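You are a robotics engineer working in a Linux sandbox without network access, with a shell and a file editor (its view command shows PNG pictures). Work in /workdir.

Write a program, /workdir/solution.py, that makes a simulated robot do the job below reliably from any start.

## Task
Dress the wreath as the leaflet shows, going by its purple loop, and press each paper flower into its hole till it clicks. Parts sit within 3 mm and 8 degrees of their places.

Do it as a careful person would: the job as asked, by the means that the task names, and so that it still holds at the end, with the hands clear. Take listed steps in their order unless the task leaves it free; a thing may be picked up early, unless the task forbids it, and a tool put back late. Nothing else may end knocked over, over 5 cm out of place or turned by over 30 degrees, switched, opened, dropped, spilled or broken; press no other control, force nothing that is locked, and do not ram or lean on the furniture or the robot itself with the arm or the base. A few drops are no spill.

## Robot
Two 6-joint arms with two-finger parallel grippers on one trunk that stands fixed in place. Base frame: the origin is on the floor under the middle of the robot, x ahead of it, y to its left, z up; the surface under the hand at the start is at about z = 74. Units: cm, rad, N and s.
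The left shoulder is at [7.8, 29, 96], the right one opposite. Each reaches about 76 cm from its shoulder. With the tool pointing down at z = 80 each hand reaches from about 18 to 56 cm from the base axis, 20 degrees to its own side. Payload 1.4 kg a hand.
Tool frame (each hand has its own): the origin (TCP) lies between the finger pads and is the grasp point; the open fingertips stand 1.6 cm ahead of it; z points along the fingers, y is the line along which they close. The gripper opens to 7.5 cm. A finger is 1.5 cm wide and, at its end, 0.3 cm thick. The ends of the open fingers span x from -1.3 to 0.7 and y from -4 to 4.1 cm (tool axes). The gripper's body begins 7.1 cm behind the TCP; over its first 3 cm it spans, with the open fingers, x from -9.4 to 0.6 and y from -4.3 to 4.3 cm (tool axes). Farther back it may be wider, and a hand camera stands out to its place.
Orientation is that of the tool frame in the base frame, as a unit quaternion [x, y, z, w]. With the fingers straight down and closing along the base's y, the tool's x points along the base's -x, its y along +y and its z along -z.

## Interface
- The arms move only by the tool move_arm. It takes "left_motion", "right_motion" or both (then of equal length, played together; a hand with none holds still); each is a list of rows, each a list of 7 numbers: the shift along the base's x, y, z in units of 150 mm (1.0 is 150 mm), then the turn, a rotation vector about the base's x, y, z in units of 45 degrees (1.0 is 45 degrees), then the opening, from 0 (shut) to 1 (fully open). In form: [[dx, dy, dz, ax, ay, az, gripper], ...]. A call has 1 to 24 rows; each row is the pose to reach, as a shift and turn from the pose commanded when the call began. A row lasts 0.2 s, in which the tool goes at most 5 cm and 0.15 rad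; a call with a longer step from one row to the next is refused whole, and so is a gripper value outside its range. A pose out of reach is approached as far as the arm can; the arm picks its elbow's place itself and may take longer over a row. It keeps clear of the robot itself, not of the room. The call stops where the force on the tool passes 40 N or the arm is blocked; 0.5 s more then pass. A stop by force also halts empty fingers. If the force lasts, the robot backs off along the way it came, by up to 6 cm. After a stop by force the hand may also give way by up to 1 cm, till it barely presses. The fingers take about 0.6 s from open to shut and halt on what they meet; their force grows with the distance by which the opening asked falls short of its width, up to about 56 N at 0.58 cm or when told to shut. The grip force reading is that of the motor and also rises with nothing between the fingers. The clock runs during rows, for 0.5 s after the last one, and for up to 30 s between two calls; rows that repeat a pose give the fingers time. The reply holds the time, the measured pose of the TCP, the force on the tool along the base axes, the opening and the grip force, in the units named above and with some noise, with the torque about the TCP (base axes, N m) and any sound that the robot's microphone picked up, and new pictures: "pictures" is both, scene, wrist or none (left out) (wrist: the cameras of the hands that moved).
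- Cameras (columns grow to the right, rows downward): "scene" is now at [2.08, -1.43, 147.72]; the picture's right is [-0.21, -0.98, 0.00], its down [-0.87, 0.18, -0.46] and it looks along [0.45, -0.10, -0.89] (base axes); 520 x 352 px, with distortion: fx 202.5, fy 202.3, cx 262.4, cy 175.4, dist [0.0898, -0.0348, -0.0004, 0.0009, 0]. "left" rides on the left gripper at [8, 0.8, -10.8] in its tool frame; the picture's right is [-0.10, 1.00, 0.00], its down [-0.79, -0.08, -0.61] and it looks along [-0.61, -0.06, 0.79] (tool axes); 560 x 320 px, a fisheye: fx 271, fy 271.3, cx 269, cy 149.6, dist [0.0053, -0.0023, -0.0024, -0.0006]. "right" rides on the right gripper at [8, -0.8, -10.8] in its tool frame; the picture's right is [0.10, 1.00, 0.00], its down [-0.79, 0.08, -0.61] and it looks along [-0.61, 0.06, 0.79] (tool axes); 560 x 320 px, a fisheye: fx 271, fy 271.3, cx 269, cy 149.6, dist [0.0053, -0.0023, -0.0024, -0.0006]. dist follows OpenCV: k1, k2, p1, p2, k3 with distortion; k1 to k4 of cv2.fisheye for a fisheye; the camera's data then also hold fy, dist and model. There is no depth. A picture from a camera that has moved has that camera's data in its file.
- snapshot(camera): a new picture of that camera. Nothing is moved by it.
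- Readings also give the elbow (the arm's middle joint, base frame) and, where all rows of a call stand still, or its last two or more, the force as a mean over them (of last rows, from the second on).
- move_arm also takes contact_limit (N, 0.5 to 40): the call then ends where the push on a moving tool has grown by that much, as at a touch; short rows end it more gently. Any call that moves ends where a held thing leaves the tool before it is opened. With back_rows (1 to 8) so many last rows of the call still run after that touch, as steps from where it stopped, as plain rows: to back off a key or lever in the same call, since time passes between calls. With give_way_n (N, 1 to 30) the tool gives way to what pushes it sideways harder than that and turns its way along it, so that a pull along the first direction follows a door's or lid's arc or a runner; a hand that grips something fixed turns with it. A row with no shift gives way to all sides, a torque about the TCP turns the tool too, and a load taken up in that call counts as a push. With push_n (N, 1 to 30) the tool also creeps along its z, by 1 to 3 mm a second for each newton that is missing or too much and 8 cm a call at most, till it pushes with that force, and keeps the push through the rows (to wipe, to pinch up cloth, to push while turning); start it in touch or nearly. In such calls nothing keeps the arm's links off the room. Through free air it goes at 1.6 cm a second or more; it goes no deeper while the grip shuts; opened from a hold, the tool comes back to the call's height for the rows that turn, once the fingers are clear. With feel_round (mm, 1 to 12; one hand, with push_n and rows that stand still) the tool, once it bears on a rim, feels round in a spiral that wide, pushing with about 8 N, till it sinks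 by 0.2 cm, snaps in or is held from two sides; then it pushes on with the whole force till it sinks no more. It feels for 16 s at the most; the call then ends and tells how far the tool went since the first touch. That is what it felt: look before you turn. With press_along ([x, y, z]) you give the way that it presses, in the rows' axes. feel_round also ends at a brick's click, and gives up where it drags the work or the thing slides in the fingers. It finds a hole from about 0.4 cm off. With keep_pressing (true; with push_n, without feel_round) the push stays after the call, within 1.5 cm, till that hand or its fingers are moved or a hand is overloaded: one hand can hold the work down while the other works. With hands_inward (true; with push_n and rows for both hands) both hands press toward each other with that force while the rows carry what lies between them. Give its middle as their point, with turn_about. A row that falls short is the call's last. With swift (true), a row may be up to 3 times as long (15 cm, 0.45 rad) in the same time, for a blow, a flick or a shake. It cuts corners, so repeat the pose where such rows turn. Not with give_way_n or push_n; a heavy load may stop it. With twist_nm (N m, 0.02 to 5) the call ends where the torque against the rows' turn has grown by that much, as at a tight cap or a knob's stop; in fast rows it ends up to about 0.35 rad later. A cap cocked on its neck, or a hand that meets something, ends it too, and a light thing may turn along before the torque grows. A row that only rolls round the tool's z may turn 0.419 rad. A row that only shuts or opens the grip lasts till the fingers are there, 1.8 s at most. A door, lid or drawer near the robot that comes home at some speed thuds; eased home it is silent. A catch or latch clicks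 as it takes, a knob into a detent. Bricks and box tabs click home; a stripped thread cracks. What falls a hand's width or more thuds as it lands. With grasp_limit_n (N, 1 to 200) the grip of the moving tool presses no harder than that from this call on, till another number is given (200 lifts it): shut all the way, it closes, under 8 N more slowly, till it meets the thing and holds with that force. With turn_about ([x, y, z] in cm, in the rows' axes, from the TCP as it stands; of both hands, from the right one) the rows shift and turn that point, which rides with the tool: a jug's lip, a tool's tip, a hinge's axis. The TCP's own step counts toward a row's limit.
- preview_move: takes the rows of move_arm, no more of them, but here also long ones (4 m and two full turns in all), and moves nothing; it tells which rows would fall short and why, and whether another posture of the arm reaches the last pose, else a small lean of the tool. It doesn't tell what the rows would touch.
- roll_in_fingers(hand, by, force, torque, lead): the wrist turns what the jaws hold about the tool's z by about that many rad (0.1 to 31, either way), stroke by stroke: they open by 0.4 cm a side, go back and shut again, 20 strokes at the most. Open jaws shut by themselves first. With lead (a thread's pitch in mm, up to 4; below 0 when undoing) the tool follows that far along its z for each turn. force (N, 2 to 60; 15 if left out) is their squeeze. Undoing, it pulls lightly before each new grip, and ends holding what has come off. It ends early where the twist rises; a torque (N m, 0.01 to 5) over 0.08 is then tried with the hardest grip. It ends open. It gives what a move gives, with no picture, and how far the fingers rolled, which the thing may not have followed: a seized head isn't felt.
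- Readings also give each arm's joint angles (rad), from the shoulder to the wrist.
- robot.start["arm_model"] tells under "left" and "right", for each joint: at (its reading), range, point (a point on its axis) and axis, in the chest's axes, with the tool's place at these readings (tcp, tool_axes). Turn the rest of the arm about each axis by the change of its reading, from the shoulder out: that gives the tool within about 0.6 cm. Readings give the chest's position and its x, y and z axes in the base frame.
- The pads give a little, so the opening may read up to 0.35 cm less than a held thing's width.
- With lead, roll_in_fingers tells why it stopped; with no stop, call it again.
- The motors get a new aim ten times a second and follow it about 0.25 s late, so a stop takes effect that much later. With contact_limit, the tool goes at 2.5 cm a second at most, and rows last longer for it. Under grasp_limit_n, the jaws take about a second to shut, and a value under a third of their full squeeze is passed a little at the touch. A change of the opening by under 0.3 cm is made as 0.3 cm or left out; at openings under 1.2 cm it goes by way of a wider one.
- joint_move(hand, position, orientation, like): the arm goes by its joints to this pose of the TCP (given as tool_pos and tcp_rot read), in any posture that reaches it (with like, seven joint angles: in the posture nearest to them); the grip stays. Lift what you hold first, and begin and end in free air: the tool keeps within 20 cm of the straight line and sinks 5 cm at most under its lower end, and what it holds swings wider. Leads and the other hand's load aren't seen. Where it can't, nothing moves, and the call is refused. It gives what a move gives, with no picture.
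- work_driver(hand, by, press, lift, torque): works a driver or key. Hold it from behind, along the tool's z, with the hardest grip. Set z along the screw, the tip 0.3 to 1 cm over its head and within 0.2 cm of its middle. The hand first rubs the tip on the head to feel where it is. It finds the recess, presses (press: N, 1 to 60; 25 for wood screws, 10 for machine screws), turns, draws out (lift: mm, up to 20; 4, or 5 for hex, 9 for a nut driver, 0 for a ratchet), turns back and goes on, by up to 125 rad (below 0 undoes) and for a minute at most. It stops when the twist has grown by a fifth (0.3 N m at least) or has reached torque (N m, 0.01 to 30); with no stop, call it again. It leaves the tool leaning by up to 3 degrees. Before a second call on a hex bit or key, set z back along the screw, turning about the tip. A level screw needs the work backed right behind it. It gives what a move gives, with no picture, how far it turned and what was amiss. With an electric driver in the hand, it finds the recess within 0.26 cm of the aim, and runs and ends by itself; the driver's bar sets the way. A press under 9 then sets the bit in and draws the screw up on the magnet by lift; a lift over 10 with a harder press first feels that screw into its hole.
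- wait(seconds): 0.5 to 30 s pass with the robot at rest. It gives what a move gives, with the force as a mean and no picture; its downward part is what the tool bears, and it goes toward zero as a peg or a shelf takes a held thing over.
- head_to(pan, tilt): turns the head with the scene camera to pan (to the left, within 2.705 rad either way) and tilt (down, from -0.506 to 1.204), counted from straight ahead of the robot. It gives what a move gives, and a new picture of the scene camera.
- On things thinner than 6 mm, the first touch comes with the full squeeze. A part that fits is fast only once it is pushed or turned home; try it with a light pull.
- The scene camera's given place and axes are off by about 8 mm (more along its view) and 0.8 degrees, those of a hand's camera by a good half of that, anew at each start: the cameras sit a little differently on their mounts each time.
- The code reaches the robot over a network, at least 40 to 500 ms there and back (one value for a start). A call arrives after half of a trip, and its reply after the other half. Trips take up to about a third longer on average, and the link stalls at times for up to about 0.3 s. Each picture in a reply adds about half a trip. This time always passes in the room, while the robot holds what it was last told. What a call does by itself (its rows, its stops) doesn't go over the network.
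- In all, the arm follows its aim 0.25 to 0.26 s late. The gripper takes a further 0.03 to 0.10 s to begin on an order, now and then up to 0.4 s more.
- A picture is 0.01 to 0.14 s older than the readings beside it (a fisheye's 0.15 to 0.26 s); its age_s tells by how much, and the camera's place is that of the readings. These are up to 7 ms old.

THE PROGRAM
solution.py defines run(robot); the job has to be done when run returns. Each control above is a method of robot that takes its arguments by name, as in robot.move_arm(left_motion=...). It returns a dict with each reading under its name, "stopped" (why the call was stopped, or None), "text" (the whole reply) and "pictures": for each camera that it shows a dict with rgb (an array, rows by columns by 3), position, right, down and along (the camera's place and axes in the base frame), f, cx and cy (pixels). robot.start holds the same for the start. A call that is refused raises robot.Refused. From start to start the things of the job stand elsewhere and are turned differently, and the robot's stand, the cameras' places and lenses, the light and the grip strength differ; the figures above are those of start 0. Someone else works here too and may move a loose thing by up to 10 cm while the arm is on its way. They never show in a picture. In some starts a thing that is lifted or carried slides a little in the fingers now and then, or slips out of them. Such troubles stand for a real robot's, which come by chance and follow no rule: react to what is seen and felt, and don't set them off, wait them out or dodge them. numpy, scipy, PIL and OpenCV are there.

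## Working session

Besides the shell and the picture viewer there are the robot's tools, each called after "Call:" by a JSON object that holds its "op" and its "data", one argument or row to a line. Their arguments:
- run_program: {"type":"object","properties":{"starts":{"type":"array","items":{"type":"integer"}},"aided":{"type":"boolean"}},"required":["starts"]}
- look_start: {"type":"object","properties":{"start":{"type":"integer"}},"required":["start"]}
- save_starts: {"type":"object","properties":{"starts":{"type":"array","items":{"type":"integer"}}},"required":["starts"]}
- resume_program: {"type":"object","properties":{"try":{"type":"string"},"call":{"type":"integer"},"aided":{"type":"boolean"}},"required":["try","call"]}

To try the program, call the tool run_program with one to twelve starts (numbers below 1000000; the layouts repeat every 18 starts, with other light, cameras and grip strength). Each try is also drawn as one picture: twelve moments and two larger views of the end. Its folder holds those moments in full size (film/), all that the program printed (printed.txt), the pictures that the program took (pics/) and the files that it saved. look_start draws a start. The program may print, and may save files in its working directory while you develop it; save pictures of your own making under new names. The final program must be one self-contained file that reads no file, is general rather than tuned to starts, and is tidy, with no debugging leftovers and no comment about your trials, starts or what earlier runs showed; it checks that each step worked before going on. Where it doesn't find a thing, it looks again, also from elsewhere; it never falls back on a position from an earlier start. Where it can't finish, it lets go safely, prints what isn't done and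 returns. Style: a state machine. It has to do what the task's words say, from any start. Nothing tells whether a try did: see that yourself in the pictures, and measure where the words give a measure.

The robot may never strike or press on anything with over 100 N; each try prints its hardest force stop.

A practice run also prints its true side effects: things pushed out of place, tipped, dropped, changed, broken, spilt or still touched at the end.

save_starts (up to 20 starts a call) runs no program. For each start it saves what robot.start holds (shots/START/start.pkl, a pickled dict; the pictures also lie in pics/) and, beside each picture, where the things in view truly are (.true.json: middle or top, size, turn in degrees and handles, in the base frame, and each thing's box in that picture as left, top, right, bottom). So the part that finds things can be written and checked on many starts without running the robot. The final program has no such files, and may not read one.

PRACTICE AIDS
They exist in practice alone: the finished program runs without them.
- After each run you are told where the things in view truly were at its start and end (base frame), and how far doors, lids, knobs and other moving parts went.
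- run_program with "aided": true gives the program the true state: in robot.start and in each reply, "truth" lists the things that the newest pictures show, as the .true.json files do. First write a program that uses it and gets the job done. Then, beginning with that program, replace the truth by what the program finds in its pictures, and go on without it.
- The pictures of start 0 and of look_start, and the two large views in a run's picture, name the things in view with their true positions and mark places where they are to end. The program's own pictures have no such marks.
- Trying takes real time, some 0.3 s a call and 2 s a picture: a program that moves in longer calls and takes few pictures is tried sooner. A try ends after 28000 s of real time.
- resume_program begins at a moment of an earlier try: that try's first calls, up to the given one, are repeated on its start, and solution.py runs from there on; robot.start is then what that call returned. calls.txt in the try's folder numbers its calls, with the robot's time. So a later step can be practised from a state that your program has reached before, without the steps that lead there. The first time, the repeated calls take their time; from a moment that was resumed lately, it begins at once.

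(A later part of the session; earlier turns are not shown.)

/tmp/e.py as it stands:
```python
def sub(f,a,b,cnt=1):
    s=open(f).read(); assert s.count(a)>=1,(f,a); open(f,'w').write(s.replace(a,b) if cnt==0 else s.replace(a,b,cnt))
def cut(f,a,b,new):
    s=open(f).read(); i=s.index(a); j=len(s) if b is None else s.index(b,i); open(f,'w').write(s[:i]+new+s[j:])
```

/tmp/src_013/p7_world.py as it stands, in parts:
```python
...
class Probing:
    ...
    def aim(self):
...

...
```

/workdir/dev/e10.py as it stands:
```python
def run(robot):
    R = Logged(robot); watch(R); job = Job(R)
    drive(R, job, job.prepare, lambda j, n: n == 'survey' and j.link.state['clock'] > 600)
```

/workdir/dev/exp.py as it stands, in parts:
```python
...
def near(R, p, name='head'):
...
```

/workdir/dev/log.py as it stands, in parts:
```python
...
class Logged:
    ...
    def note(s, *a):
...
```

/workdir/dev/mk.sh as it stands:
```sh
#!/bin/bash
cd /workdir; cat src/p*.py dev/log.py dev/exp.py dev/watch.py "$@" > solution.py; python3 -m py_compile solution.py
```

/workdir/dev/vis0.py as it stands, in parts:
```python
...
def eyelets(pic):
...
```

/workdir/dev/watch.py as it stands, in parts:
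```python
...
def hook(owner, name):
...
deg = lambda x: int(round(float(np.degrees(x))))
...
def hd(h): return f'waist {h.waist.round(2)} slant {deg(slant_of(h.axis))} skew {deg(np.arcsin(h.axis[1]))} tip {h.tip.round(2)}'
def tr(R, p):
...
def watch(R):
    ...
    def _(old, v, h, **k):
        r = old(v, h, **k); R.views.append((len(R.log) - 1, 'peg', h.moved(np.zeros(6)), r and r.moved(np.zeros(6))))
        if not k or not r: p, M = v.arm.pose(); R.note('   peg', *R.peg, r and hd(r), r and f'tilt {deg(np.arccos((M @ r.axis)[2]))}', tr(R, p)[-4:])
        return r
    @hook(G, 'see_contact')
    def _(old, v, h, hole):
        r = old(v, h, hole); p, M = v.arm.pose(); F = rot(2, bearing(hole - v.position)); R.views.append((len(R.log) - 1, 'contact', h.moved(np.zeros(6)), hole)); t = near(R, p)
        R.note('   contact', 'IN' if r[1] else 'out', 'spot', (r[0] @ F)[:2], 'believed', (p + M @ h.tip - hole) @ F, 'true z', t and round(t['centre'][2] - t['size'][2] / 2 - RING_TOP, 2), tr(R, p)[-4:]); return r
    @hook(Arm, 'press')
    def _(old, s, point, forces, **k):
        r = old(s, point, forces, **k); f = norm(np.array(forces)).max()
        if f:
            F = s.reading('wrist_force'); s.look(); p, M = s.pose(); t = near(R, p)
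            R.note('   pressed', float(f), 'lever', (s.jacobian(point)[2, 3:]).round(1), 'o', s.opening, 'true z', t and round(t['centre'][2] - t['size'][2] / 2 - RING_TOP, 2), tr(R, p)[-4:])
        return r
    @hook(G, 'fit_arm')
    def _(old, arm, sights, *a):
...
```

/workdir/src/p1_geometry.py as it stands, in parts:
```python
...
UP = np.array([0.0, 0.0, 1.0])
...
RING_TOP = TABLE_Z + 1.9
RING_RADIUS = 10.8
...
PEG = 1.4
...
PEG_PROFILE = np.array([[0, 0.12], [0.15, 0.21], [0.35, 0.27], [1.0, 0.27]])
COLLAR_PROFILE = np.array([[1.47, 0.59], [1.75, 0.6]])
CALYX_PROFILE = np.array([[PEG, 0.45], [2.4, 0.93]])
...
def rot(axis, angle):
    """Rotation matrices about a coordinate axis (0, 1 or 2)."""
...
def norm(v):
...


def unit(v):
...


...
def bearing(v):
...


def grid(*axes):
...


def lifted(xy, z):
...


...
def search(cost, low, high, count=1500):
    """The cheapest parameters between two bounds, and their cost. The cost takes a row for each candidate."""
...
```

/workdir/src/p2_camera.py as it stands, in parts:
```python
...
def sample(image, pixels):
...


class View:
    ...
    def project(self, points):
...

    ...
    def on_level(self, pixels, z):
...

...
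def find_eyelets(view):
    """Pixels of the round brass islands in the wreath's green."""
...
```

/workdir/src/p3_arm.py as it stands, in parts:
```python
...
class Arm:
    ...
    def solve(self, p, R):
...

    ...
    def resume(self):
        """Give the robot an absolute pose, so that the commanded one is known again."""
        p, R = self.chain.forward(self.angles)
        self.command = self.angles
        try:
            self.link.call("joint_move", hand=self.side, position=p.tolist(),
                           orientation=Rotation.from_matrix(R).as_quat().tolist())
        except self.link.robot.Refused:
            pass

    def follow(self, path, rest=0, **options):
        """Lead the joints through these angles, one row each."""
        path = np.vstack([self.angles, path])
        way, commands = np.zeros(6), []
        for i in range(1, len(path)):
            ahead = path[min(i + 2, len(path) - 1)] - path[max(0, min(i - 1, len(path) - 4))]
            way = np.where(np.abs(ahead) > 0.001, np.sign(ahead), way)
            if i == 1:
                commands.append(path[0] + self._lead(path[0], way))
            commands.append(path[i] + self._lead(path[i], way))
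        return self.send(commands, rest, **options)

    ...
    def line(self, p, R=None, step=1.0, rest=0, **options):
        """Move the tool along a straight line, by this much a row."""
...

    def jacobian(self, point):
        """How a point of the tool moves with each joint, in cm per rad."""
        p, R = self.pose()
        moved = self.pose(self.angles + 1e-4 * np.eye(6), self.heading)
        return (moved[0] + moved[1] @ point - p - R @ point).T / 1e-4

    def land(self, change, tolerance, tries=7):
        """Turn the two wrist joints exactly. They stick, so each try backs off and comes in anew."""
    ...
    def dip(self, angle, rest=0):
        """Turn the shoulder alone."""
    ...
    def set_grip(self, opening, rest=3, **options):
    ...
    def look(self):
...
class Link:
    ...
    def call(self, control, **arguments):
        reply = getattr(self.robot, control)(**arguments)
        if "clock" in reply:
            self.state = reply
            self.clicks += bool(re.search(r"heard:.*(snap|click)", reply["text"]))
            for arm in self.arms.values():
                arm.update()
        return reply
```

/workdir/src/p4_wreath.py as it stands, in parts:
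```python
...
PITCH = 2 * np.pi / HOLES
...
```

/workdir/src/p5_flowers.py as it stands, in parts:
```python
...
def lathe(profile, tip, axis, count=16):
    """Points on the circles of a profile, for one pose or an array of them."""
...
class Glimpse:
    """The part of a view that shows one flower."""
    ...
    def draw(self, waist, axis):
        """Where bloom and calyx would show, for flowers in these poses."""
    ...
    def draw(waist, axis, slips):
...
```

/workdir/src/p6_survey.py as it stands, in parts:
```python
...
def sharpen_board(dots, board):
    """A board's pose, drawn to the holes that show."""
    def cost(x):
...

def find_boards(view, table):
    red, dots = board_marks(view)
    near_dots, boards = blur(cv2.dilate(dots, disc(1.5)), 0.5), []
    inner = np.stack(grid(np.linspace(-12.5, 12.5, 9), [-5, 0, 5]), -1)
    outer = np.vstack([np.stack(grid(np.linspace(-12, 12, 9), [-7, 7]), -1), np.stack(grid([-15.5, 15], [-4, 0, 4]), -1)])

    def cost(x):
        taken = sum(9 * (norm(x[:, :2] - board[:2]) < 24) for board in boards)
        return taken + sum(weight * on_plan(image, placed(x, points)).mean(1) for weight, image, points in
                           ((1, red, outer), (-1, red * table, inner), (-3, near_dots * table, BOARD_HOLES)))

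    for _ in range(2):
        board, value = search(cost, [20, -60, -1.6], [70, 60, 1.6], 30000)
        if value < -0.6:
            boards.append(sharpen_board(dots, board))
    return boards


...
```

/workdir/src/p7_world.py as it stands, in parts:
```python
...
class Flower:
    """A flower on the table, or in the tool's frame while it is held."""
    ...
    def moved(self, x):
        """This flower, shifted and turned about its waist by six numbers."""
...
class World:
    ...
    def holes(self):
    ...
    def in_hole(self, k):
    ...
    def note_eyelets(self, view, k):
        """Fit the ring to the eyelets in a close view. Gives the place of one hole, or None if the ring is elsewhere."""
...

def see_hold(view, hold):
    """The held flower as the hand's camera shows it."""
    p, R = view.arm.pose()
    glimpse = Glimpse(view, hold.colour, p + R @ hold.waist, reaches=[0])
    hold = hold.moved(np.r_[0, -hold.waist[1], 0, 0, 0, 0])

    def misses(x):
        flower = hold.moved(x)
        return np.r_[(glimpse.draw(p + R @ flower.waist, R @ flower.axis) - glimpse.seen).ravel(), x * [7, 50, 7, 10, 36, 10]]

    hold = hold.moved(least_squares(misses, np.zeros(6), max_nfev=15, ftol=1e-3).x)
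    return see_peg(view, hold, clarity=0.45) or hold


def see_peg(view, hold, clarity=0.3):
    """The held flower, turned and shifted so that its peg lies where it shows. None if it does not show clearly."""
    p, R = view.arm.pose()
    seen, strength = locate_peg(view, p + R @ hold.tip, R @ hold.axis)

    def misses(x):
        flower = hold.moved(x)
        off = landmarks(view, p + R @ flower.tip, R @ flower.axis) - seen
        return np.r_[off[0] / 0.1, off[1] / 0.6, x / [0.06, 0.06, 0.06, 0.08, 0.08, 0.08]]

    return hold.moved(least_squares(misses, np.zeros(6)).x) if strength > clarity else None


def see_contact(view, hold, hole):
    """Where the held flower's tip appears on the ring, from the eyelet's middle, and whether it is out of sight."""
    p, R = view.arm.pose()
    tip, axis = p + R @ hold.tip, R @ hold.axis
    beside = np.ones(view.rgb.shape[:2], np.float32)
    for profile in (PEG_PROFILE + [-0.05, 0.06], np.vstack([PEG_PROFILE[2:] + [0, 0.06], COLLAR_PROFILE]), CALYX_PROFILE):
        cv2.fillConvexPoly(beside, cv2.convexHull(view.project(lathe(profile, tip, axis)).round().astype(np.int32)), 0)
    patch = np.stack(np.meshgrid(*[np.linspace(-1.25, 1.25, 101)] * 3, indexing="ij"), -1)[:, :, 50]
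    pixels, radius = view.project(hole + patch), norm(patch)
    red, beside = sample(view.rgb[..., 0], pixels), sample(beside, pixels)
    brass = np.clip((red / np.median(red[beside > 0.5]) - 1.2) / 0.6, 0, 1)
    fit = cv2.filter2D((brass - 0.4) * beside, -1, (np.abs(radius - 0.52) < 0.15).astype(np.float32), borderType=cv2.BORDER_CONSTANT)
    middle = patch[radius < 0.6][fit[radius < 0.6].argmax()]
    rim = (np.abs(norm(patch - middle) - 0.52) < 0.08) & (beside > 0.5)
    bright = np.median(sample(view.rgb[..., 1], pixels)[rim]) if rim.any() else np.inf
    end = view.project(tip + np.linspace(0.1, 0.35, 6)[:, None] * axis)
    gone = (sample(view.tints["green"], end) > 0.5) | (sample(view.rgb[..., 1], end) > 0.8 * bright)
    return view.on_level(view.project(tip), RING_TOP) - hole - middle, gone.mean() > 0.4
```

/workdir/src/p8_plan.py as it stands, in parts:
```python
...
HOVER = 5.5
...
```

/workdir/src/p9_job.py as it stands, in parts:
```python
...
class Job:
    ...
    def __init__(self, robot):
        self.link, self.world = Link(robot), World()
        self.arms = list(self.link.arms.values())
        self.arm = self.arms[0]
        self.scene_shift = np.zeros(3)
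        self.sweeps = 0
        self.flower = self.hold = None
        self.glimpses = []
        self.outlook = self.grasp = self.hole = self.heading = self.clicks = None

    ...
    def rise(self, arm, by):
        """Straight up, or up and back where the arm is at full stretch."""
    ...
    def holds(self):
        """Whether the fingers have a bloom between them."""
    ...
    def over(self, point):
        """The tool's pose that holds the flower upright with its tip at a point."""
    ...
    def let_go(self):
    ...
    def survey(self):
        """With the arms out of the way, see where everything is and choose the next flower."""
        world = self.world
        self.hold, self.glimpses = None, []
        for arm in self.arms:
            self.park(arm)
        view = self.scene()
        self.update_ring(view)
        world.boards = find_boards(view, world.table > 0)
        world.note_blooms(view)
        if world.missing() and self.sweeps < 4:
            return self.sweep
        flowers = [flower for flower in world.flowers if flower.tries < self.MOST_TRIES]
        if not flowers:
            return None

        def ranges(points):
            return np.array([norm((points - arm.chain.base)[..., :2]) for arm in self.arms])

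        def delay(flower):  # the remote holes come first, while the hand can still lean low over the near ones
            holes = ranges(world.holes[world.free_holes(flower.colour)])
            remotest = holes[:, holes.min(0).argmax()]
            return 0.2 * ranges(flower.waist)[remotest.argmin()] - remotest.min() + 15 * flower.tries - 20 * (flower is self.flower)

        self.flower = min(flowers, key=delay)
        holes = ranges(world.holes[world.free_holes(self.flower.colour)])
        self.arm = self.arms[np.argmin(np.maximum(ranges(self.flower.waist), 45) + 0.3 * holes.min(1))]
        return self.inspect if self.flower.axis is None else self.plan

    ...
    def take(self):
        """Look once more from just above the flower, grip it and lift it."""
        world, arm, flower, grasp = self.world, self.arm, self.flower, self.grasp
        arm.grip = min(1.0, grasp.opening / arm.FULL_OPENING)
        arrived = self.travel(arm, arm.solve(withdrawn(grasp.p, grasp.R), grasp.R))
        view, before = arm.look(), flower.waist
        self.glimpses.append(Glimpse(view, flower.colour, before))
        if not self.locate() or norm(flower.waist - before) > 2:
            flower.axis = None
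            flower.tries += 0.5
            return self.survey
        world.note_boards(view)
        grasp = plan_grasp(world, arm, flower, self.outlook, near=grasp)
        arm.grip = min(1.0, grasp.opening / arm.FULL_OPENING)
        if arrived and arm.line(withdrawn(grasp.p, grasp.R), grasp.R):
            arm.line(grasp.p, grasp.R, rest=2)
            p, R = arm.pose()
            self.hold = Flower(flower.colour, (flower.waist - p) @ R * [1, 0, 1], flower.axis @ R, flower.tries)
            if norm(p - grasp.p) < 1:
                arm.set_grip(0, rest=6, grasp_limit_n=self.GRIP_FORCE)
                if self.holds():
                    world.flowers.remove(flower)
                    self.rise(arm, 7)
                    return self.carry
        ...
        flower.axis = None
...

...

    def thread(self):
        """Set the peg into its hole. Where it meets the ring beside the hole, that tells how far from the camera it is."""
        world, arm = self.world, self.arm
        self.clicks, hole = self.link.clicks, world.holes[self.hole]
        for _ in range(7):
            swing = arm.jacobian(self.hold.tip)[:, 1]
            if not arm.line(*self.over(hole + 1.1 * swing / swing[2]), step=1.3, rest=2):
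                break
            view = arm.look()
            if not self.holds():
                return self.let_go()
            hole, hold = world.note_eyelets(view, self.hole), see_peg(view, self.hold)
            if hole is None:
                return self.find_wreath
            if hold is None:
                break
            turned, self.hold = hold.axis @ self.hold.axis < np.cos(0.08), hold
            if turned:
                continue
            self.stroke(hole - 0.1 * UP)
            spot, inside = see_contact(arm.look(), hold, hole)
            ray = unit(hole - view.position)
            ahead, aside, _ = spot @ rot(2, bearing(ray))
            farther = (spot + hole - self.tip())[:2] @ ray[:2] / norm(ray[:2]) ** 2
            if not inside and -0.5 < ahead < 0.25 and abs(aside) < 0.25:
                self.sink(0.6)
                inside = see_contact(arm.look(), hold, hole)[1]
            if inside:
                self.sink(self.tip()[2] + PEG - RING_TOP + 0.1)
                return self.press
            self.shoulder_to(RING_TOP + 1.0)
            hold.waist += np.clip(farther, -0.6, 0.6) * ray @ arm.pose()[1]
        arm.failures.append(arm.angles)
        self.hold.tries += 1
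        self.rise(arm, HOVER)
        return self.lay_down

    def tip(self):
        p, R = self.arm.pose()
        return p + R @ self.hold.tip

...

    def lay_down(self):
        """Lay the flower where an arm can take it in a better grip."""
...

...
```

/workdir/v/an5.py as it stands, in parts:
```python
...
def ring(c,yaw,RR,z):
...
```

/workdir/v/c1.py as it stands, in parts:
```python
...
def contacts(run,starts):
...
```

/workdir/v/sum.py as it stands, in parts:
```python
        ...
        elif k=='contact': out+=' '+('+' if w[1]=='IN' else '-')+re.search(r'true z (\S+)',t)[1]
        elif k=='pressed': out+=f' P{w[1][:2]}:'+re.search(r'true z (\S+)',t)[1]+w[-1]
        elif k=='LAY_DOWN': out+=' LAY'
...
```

```bash
cd /workdir && cp -r src /tmp/src_015 && cat > /tmp/ed1.py <<'E'
exec(open('/tmp/e.py').read())
# arms
f='src/p3_arm.py'
cut(f,"        self.command = self.angles\n        try:","    def follow(",'''        self.command = self.angles
        self.link.call("joint_move", hand=self.side, position=p.tolist(), orientation=Rotation.from_matrix(R).as_quat().tolist())

''')
sub(f,'''        reply = getattr(self.robot, control)(**arguments)
''','''        try:
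            reply = getattr(self.robot, control)(**arguments)
        except self.robot.Refused as refusal:
            return {"stopped": f"refused: {refusal}"}
''')
sub(f,'''    def jacobian(self, point):''','''    def reach(self, p, R):
        """A line to a pose, made good where friction leaves the tool off it. Gives the distance left."""
        if self.line(p, R, rest=2):
            for extra in (0.2, 0.7):
                miss = p - self.pose()[0]
                if norm(miss) > 0.4:
                    self.line(p + extra * miss, R, rest=2)
            J = self.jacobian(np.zeros(3))[:, 3:5]
            change = np.linalg.pinv(J) @ (p - self.pose()[0])
            if 0.15 < norm(J @ change) < 1:
                self.follow([self.angles + np.r_[0, 0, 0, change, 0]], rest=2)
        return norm(p - self.pose()[0])

    def jacobian(self, point):''')
# survey
f='src/p6_survey.py'
sub(f,"def find_boards(view, table):\n",'def find_boards(view, table, known):\n    """The poses of the two boards. A known pose stands unless another fits much better."""\n')
cut(f,"        board, value = search(cost, [20, -60","    return boards",'''        poses = np.array([search(cost, [20, -60, -1.6], [70, 60, 1.6], 30000)[0], *known])
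        costs = cost(poses) - 0.4 * (np.arange(len(poses)) > 0)
        if costs.min() < -0.6:
            boards.append(sharpen_board(dots, poses[costs.argmin()]))
''')
# world
f='src/p7_world.py'
cut(f,"def see_hold(view, hold):","def see_peg(",'''def ring_level(view):
    """The height at which the ring's top appears in a close view, by the spacing of the nearest eyelets."""
    seen = view.on_level(find_eyelets(view), RING_TOP)
    seen = seen[norm(seen - view.position) < 24]
    scales = norm(seen[:, None] - seen)[np.triu_indices(len(seen), 1)] / (2 * RING_RADIUS * np.sin(PITCH / 2))
    drops = (1 / scales[np.abs(scales - 1) < 0.07] - 1) * (view.position[2] - RING_TOP)
    return RING_TOP - (drops.sum() + 0.07) / (len(drops) + 0.5)


def see_bloom(view, hold):
    """The held flower, moved to where the hand's camera shows its bloom."""
    p, R = view.arm.pose()
    glimpse = Glimpse(view, hold.colour, p + R @ hold.waist, reaches=[0])
    hold = hold.moved(np.r_[0, -hold.waist[1], 0, 0, 0, 0])

    def misses(x):
        flower = hold.moved(x)
        return np.r_[(glimpse.draw(p + R @ flower.waist, R @ flower.axis) - glimpse.seen).ravel(), x * [7, 50, 7, 10, 36, 10]]

    return hold.moved(least_squares(misses, np.zeros(6), max_nfev=15, ftol=1e-3).x)


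def see_hold(view, hold):
    hold = see_bloom(view, hold)
    return see_peg(view, hold, clarity=0.45) or hold


''')
cut(f,"def see_contact(",None,'''def see_contact(view, hold, hole):
    """How far beyond and beside the eyelet's middle the held flower's tip appears, and whether the near rim hides it."""
    p, R = view.arm.pose()
    tip, axis, frame = p + R @ hold.tip, R @ hold.axis, rot(2, bearing(hole - view.position))
    beside = np.ones(view.rgb.shape[:2], np.float32)
    for profile in (PEG_PROFILE + [-0.05, 0.06], np.vstack([PEG_PROFILE[2:] + [0, 0.06], COLLAR_PROFILE]), CALYX_PROFILE):
        cv2.fillConvexPoly(beside, cv2.convexHull(view.project(lathe(profile, tip, axis)).round().astype(np.int32)), 0)
    patch = np.dstack(np.meshgrid(*[np.linspace(-1.25, 1.25, 101)] * 2))
    pixels, radius = view.project(hole + lifted(patch, 0) @ frame.T), norm(patch)
    (red, green, _), beside = cv2.split(sample(view.rgb, pixels)), sample(beside, pixels)
    brass = np.clip((red / np.median(red[beside > 0.5]) - 1.2) / 0.6, 0, 1)
    fit = cv2.filter2D((brass - 0.4) * beside, -1, (np.abs(radius - 0.52) < 0.15).astype(np.float32), borderType=cv2.BORDER_CONSTANT)
    middle = patch[radius < 0.6][fit[radius < 0.6].argmax()]
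    ahead, aside = ((view.on_level(view.project(tip), hole[2]) - hole) @ frame)[:2] - middle
    patch -= middle
    strip = (np.abs(patch[..., 1] - np.clip(aside, -0.25, 0.25)) < 0.02) & (patch[..., 0] < 0.1)
    rim, mouth = ((red + green)[strip & part] for part in (np.abs(norm(patch) - 0.5) < 0.12, norm(patch) < 0.3))
    return ahead, aside, abs(aside) < 0.3 and ahead < 0 and rim.max() > 1.25 * mouth.min()
''')
# job
f='src/p9_job.py'
sub(f,"find_boards(view, world.table > 0)","find_boards(view, world.table > 0, world.boards)")
sub(f,'''            arm.line(grasp.p, grasp.R, rest=2)
            p, R = arm.pose()
''','''            miss, (p, R) = arm.reach(grasp.p, grasp.R), arm.pose()
''')
sub(f,"if norm(p - grasp.p) < 1:","if miss < 1:")
cut(f,"    def thread(self):","    def lay_down(self):",'''    def thread(self):
        """Set the peg into its hole. Where it meets the ring beside the hole, that tells the ring's true level."""
        world, arm = self.world, self.arm
        self.clicks, self.mouth, level = self.link.clicks, world.holes[self.hole], None
        for _ in range(7):
            swing = arm.jacobian(self.hold.tip)[:, 1]
            if not arm.line(*self.over(self.mouth + 1.1 * swing / swing[2]), step=1.3, rest=2):
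                break
            view = arm.look()
            if not self.holds():
                return self.let_go()
            hole, hold = world.note_eyelets(view, self.hole), see_peg(view, self.hold)
            if hole is None:
                return self.find_wreath
            if hold is None:
                break
            level = level or ring_level(view) - 0.1
            self.mouth = view.on_level(view.project(hole), level)
            turned, self.hold = hold.axis @ self.hold.axis < np.cos(0.08), hold
            if turned:
                continue
            self.stroke(self.mouth - 0.1 * UP)
            ahead, aside, hidden = see_contact(arm.look(), hold, self.mouth)
            ray = unit(self.mouth - view.position)
            farther = (ahead + (self.mouth - self.tip())[:2] @ unit(ray[:2])) / norm(ray[:2])
            if (ahead > -0.8 if hidden else -0.5 < ahead < 0.25 and abs(aside) < 0.3):
                self.sink(0.6)
                ahead, _, hidden = see_contact(arm.look(), hold, self.mouth)
            if hidden and ahead < -0.6:
                self.sink(self.tip()[2] + PEG - level)
                return self.press
            self.dip_to(level + 1.0)
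            level -= np.clip(farther, -0.6, 0.6) * ray[2]
        arm.failures.append(arm.angles)
        self.hold.tries += 1
        self.rise(arm, HOVER)
        return self.lay_down

    def tip(self):
        p, R = self.arm.pose()
        return p + R @ self.hold.tip

    def dip_to(self, z, beyond=0.0, rest=0):
        self.arm.dip((z - self.tip()[2]) / self.arm.jacobian(self.hold.tip)[2, 1] + beyond, rest)

    def sink(self, by):
        self.arm.line(self.arm.pose()[0] - by * UP, step=0.4, rest=2)

    def stroke(self, aim):
        """Aim with the wrist, then come down by the shoulder alone, so that the other joints keep their aim."""
        arm = self.arm
        for _ in range(2):
            change = np.linalg.solve(arm.jacobian(self.hold.tip)[:, [1, 3, 4]], aim - self.tip())
            arm.land(np.r_[0, 0, 0, change[1:], 0], 0.0025)
        self.dip_to(aim[2], beyond=0.02, rest=3)

    def threaded(self):
        """Whether the held flower stands upright with its peg well inside the hole."""
        self.hold = see_bloom(self.arm.look(), self.hold)
        off = self.tip() - self.mouth
        return self.holds() and norm(off[:2]) < 0.8 and off[2] < -0.5 and (self.arm.pose()[1] @ self.hold.axis)[2] > np.cos(0.25)

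    def regrip(self):
        """Let the threaded flower stand straight, and take it high enough for the fingertips to clear the ring."""
        arm, hold = self.arm, self.hold
        p, R = arm.pose()
        corners = np.stack(grid([-0.5, 0.7], [-arm.opening / 2, arm.opening / 2], [1.6]), -1)
        lack = PEG + 0.6 - ((corners - hold.tip) @ hold.axis).min()
        waist = p + R @ hold.waist
        arm.set_grip(arm.opening + 1.1, rest=4)
        if lack > 0:
            arm.reach(p + min(lack + 0.2, 0.8) * UP, R)
        arm.set_grip(0, rest=6, grasp_limit_n=self.GRIP_FORCE)
        p, R = arm.pose()
        self.hold = Flower(hold.colour, (waist - p) @ R, UP @ R, hold.tries)

    def press(self):
        """Press till it clicks, in a new grip if the first does not do it."""
        world, arm = self.world, self.arm
        for attempt in range(3):
            if attempt:
                self.regrip()
            if self.link.clicks == self.clicks and not self.threaded():
                self.hold.tries += 0.5
                self.rise(arm, HOVER)
                return self.carry
            for force in (21, 26, 31):
                if self.link.clicks == self.clicks:
                    arm.press(self.hold.tip, -np.outer([0.6 * force, 0.85 * force] + [force] * 4 + [0.5 * force, 6], UP))
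            arm.press(self.hold.tip, [0 * UP], rest=1)
            if self.link.clicks > self.clicks:
                world.seated.add(self.hole)
                return self.let_go()
        self.flower = world.in_hole(self.hole)
        self.flower.tries = self.hold.tries + 1
        world.flowers.append(self.flower)
        return self.let_go()

''')
sub(f,"self.heading = self.clicks = None","self.heading = self.mouth = self.clicks = None")
f='dev/watch.py'
cut(f,"        R.note('   contact',","    @hook(Arm, 'press')",'''        R.note('   contact', 'IN' if r[2] else 'out', 'spot', np.array(r[:2]), 'believed', (p + M @ h.tip - hole) @ F, 'level', float(hole[2] - RING_TOP), 'true z', t and round(t['centre'][2] - t['size'][2] / 2 - RING_TOP, 2), tr(R, p)[-4:]); return r
    @hook(Job, 'threaded')
    def _(old, s):
        r = old(s); p, M = s.arm.pose(); t = near(R, p)
        R.note('   threaded', bool(r), s.tip() - s.mouth, 'tilt', deg(np.arccos((M @ s.hold.axis)[2])), hd(s.hold), 'true z', t and round(t['centre'][2] - t['size'][2] / 2 - RING_TOP, 2), tr(R, p)[-4:]); return r
    @hook(Arm, 'reach')
    def _(old, s, p, M):
        out = []; f = s.follow
        def follow(*a, **k): r = f(*a, **k); out.append((p - s.pose()[0]) @ M); return r
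        s.follow = follow; r = old(s, p, M); del s.follow; R.note('   reach', *out); return r
''')
E
python3 /tmp/ed1.py && cat > v/c3.py <<'E'
exec(open('/workdir/v/c1.py').read().split("\nif __name")[0])
C=contacts('014',(0,3,7,13,1,2,4,6)); C.sort(key=lambda c:-c['z'])
class A:
    def __init__(s,p): s.p=p
    def pose(s): return s.p
rows=[]
for c in C:
    v=c['view']; v.clear; v.arm=A(c['pose']); p,M=c['pose']; h=c['hold']; hole=c['hole']
    a,b,hid=see_contact(v,h,hole); x=''
    if c['z']<-.7 or c['tilt']>10 or c['z']>.05:
        n=see_bloom(v,h); o=p+M@n.tip-hole; x=f" off{norm(o[:2]):.1f} {o[2]:.1f} t{deg(np.arccos((M@n.axis)[2]))}/{c['tilt']}"
    rows.append(f"{c['s']}/{c['i']} z{c['z']:.2f} s{a:.2f} {b:.2f} {'H' if hid else '-'}{x}")
print(' | '.join(rows))
E
python3 v/c3.py
```

```text
6/117 z0.34 s-1.42 0.21 H off1.5 -1.6 t4/66 | 6/84 z0.25 s-0.61 -0.04 - off0.2 -0.1 t3/1 | 6/105 z0.21 s-1.11 0.18 H off1.8 -1.7 t4/65 | 6/94 z0.13 s-1.12 0.29 H off1.8 -1.3 t3/48 | 6/306 z0.10 s-2.81 -0.15 - off2.0 -0.9 t6/40 | 1/234 z0.03 s1.03 0.00 - | 1/250 z0.03 s0.82 -0.02 - | 1/214 z0.02 s1.00 -0.04 - | 1/82 z0.01 s0.41 -0.08 - | 2/93 z0.01 s-0.50 0.12 - | 1/193 z0.00 s-0.44 -0.02 H | 1/195 z0.00 s-0.36 -0.02 H | 4/178 z0.00 s0.48 -0.02 - | 13/137 z0.00 s-0.79 -0.05 - | 13/153 z0.00 s0.36 -0.01 - | 6/195 z0.00 s-0.56 -0.02 - | 6/209 z0.00 s0.51 0.01 - | 13/238 z0.00 s-0.43 0.03 H | 0/301 z0.00 s0.80 -0.32 - off0.7 0.1 t2/12 | 0/170 z0.00 s-0.74 -0.01 - | 7/99 z-0.02 s0.72 -0.07 - | 0/121 z-0.03 s1.08 -0.03 - | 0/139 z-0.03 s0.92 -0.01 - | 0/283 z-0.03 s-0.05 -0.14 H | 7/116 z-0.03 s1.02 0.05 - | 0/109 z-0.04 s0.58 -0.01 - | 0/281 z-0.04 s-0.36 -0.01 H | 3/124 z-0.04 s-0.58 -0.02 - | 3/207 z-0.04 s0.40 -0.03 - | 6/296 z-0.04 s-0.32 -0.23 - | 7/213 z-0.05 s-0.63 0.02 -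 | 1/138 z-0.05 s-0.46 0.08 H | 2/166 z-0.05 s-0.92 -0.04 - | 3/187 z-0.05 s0.56 0.02 - | 13/100 z-0.05 s-0.51 0.03 - | 1/160 z-0.05 s0.51 -0.00 - | 6/294 z-0.05 s-0.36 -0.21 H | 0/93 z-0.05 s-0.76 0.01 - | 7/69 z-0.05 s-0.65 0.07 - | 4/81 z-0.05 s-0.62 -0.01 - | 4/116 z-0.05 s-0.62 -0.18 - | 6/254 z-0.05 s-0.89 0.06 - | 3/73 z-0.05 s0.93 0.02 - off0.8 -0.1 t2/11 | 13/254 z-0.08 s1.14 -0.10 - | 13/273 z-0.08 s0.99 -0.04 - | 3/133 z-0.15 s0.05 0.01 - | 2/179 z-0.15 s0.10 -0.03 - | 2/181 z-0.15 s-0.03 0.00 H | 1/74 z-0.20 s-0.19 -0.02 H | 2/221 z-0.20 s-1.21 -0.01 - | 3/151 z-0.24 s-0.36 -0.03 H | 2/189 z-0.24 s-0.42 0.10 H | 3/135 z-0.25 s-0.17 0.06 H | 1/140 z-0.25 s-0.63 0.10 H | 6/160 z-0.25 s-0.48 0.03 H | 3/178 z-0.25 s-0.44 -0.12 H | 1/148 z-0.25 s-0.71 -0.02 H | 2/172 z-0.25 s-0.56 0.02 H | 6/263 z-0.25 s-0.48 -0.00 H | 3/64 z-0.29 s-0.59 -0.05 H | 13/163 z-0.30 s-0.46 0.02 H | 1/64 z-0.30 s-0.64 -0.05 H | 1/76 z-0.30 s-0.35 -0.03 H | 2/104 z-0.30 s-0.32 0.01 H | 4/172 z-0.30 s-0.54 0.04 H | 0/130 z-0.31 s-0.52 -0.02 H | 0/295 z-0.34 s-0.61 0.01 H | 3/213 z-0.34 s-0.37 -0.02 H | 7/79 z-0.35 s-0.64 0.06 H | 7/220 z-0.35 s-0.49 0.08 H | 13/145 z-0.40 s-0.70 0.00 H | 6/202 z-0.40 s-0.63 -0.03 H | 0/102 z-0.45 s-0.66 0.01 H | 1/245 z-0.45 s-0.70 0.00 H off0.0 -0.5 t6/11 | 13/283 z-0.47 s-0.85 -0.04 H | 13/266 z-0.49 s-0.86 0.01 H | 13/240 z-0.50 s-0.74 0.07 H | 0/176 z-0.50 s-1.33 0.01 H | 4/87 z-0.55 s-0.97 0.02 H | 1/221 z-0.57 s-0.73 0.00 H | 4/190 z-0.59 s-0.84 0.00 H | 2/260 z-0.59 s-1.66 0.01 H | 6/218 z-0.59 s-0.86 0.01 H | 0/317 z-0.62 s-1.28 0.01 H | 7/110 z-0.63 s-1.17 0.03 H | 3/197 z-0.64 s-0.86 0.01 H | 13/108 z-0.65 s-0.97 -0.03 H | 3/180 z-0.65 s-0.92 -0.04 H | 1/87 z-0.69 s-0.98 0.00 H | 1/204 z-0.69 s-0.86 -0.02 H | 0/219 z-0.69 s-1.26 0.04 H | 0/115 z-0.73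 s-0.87 0.01 H off0.1 -0.6 t5/8 | 1/167 z-0.74 s-1.24 -0.02 H off0.2 -0.4 t3/5 | 6/162 z-0.75 s-0.98 0.03 H off0.2 -0.9 t1/3 | 6/265 z-0.75 s-1.16 0.00 H off0.2 -0.9 t1/1 | 3/81 z-0.78 s-1.49 0.02 H off0.2 -0.7 t4/8 | 13/245 z-0.79 s-1.07 0.00 H off0.2 -0.7 t5/4 | 7/91 z-0.83 s-0.03 0.02 H off0.3 -0.1 t2/8 | 3/153 z-0.84 s-1.06 0.02 H off0.1 -0.8 t3/5 | 2/191 z-0.84 s-1.25 0.04 H off0.2 -0.5 t2/4 | 2/106 z-0.90 s-1.26 0.02 H off0.2 -0.9 t3/3 | 7/93 z-0.93 s-1.19 0.02 H off0.0 -0.8 t1/8 | 3/215 z-0.94 s-1.15 -0.02 H off0.2 -0.8 t2/4 | 7/222 z-0.95 s-1.25 0.08 H off0.1 -0.9 t2/2 | 13/165 z-0.99 s-1.48 0.04 H off0.2 -0.8 t4/4 | 0/185 z-1.10 s-2.69 0.05 H off0.2 -1.1 t1/2 | 1/96 z-1.29 s-1.98 0.01 H off0.3 -1.2 t6/5 | 13/174 z-1.30 s-1.97 0.01 H off0.3 -1.1 t3/3 | 1/106 z-1.30 s-1.94 -0.02 H off0.1 -1.2 t4/2 | 13/184 z-1.30 s-2.14 -0.51 - off0.3 -1.2 t4/0 | 13/194 z-1.30 s-2.06 -0.52 - off0.2 -1.2 t3/0
```

```bash
cd /workdir && sed -i 's/off\[2\] < -0.5 and/off[2] < -0.3 and/' src/p9_job.py && dev/mk.sh dev/e10.py && sed -i "s/elif k=='pressed'/elif k=='threaded': out+=' ok' if w[1]=='True' else ' NOT'\n        elif k=='pressed'/" v/sum.py
```

```text
(no output)
```

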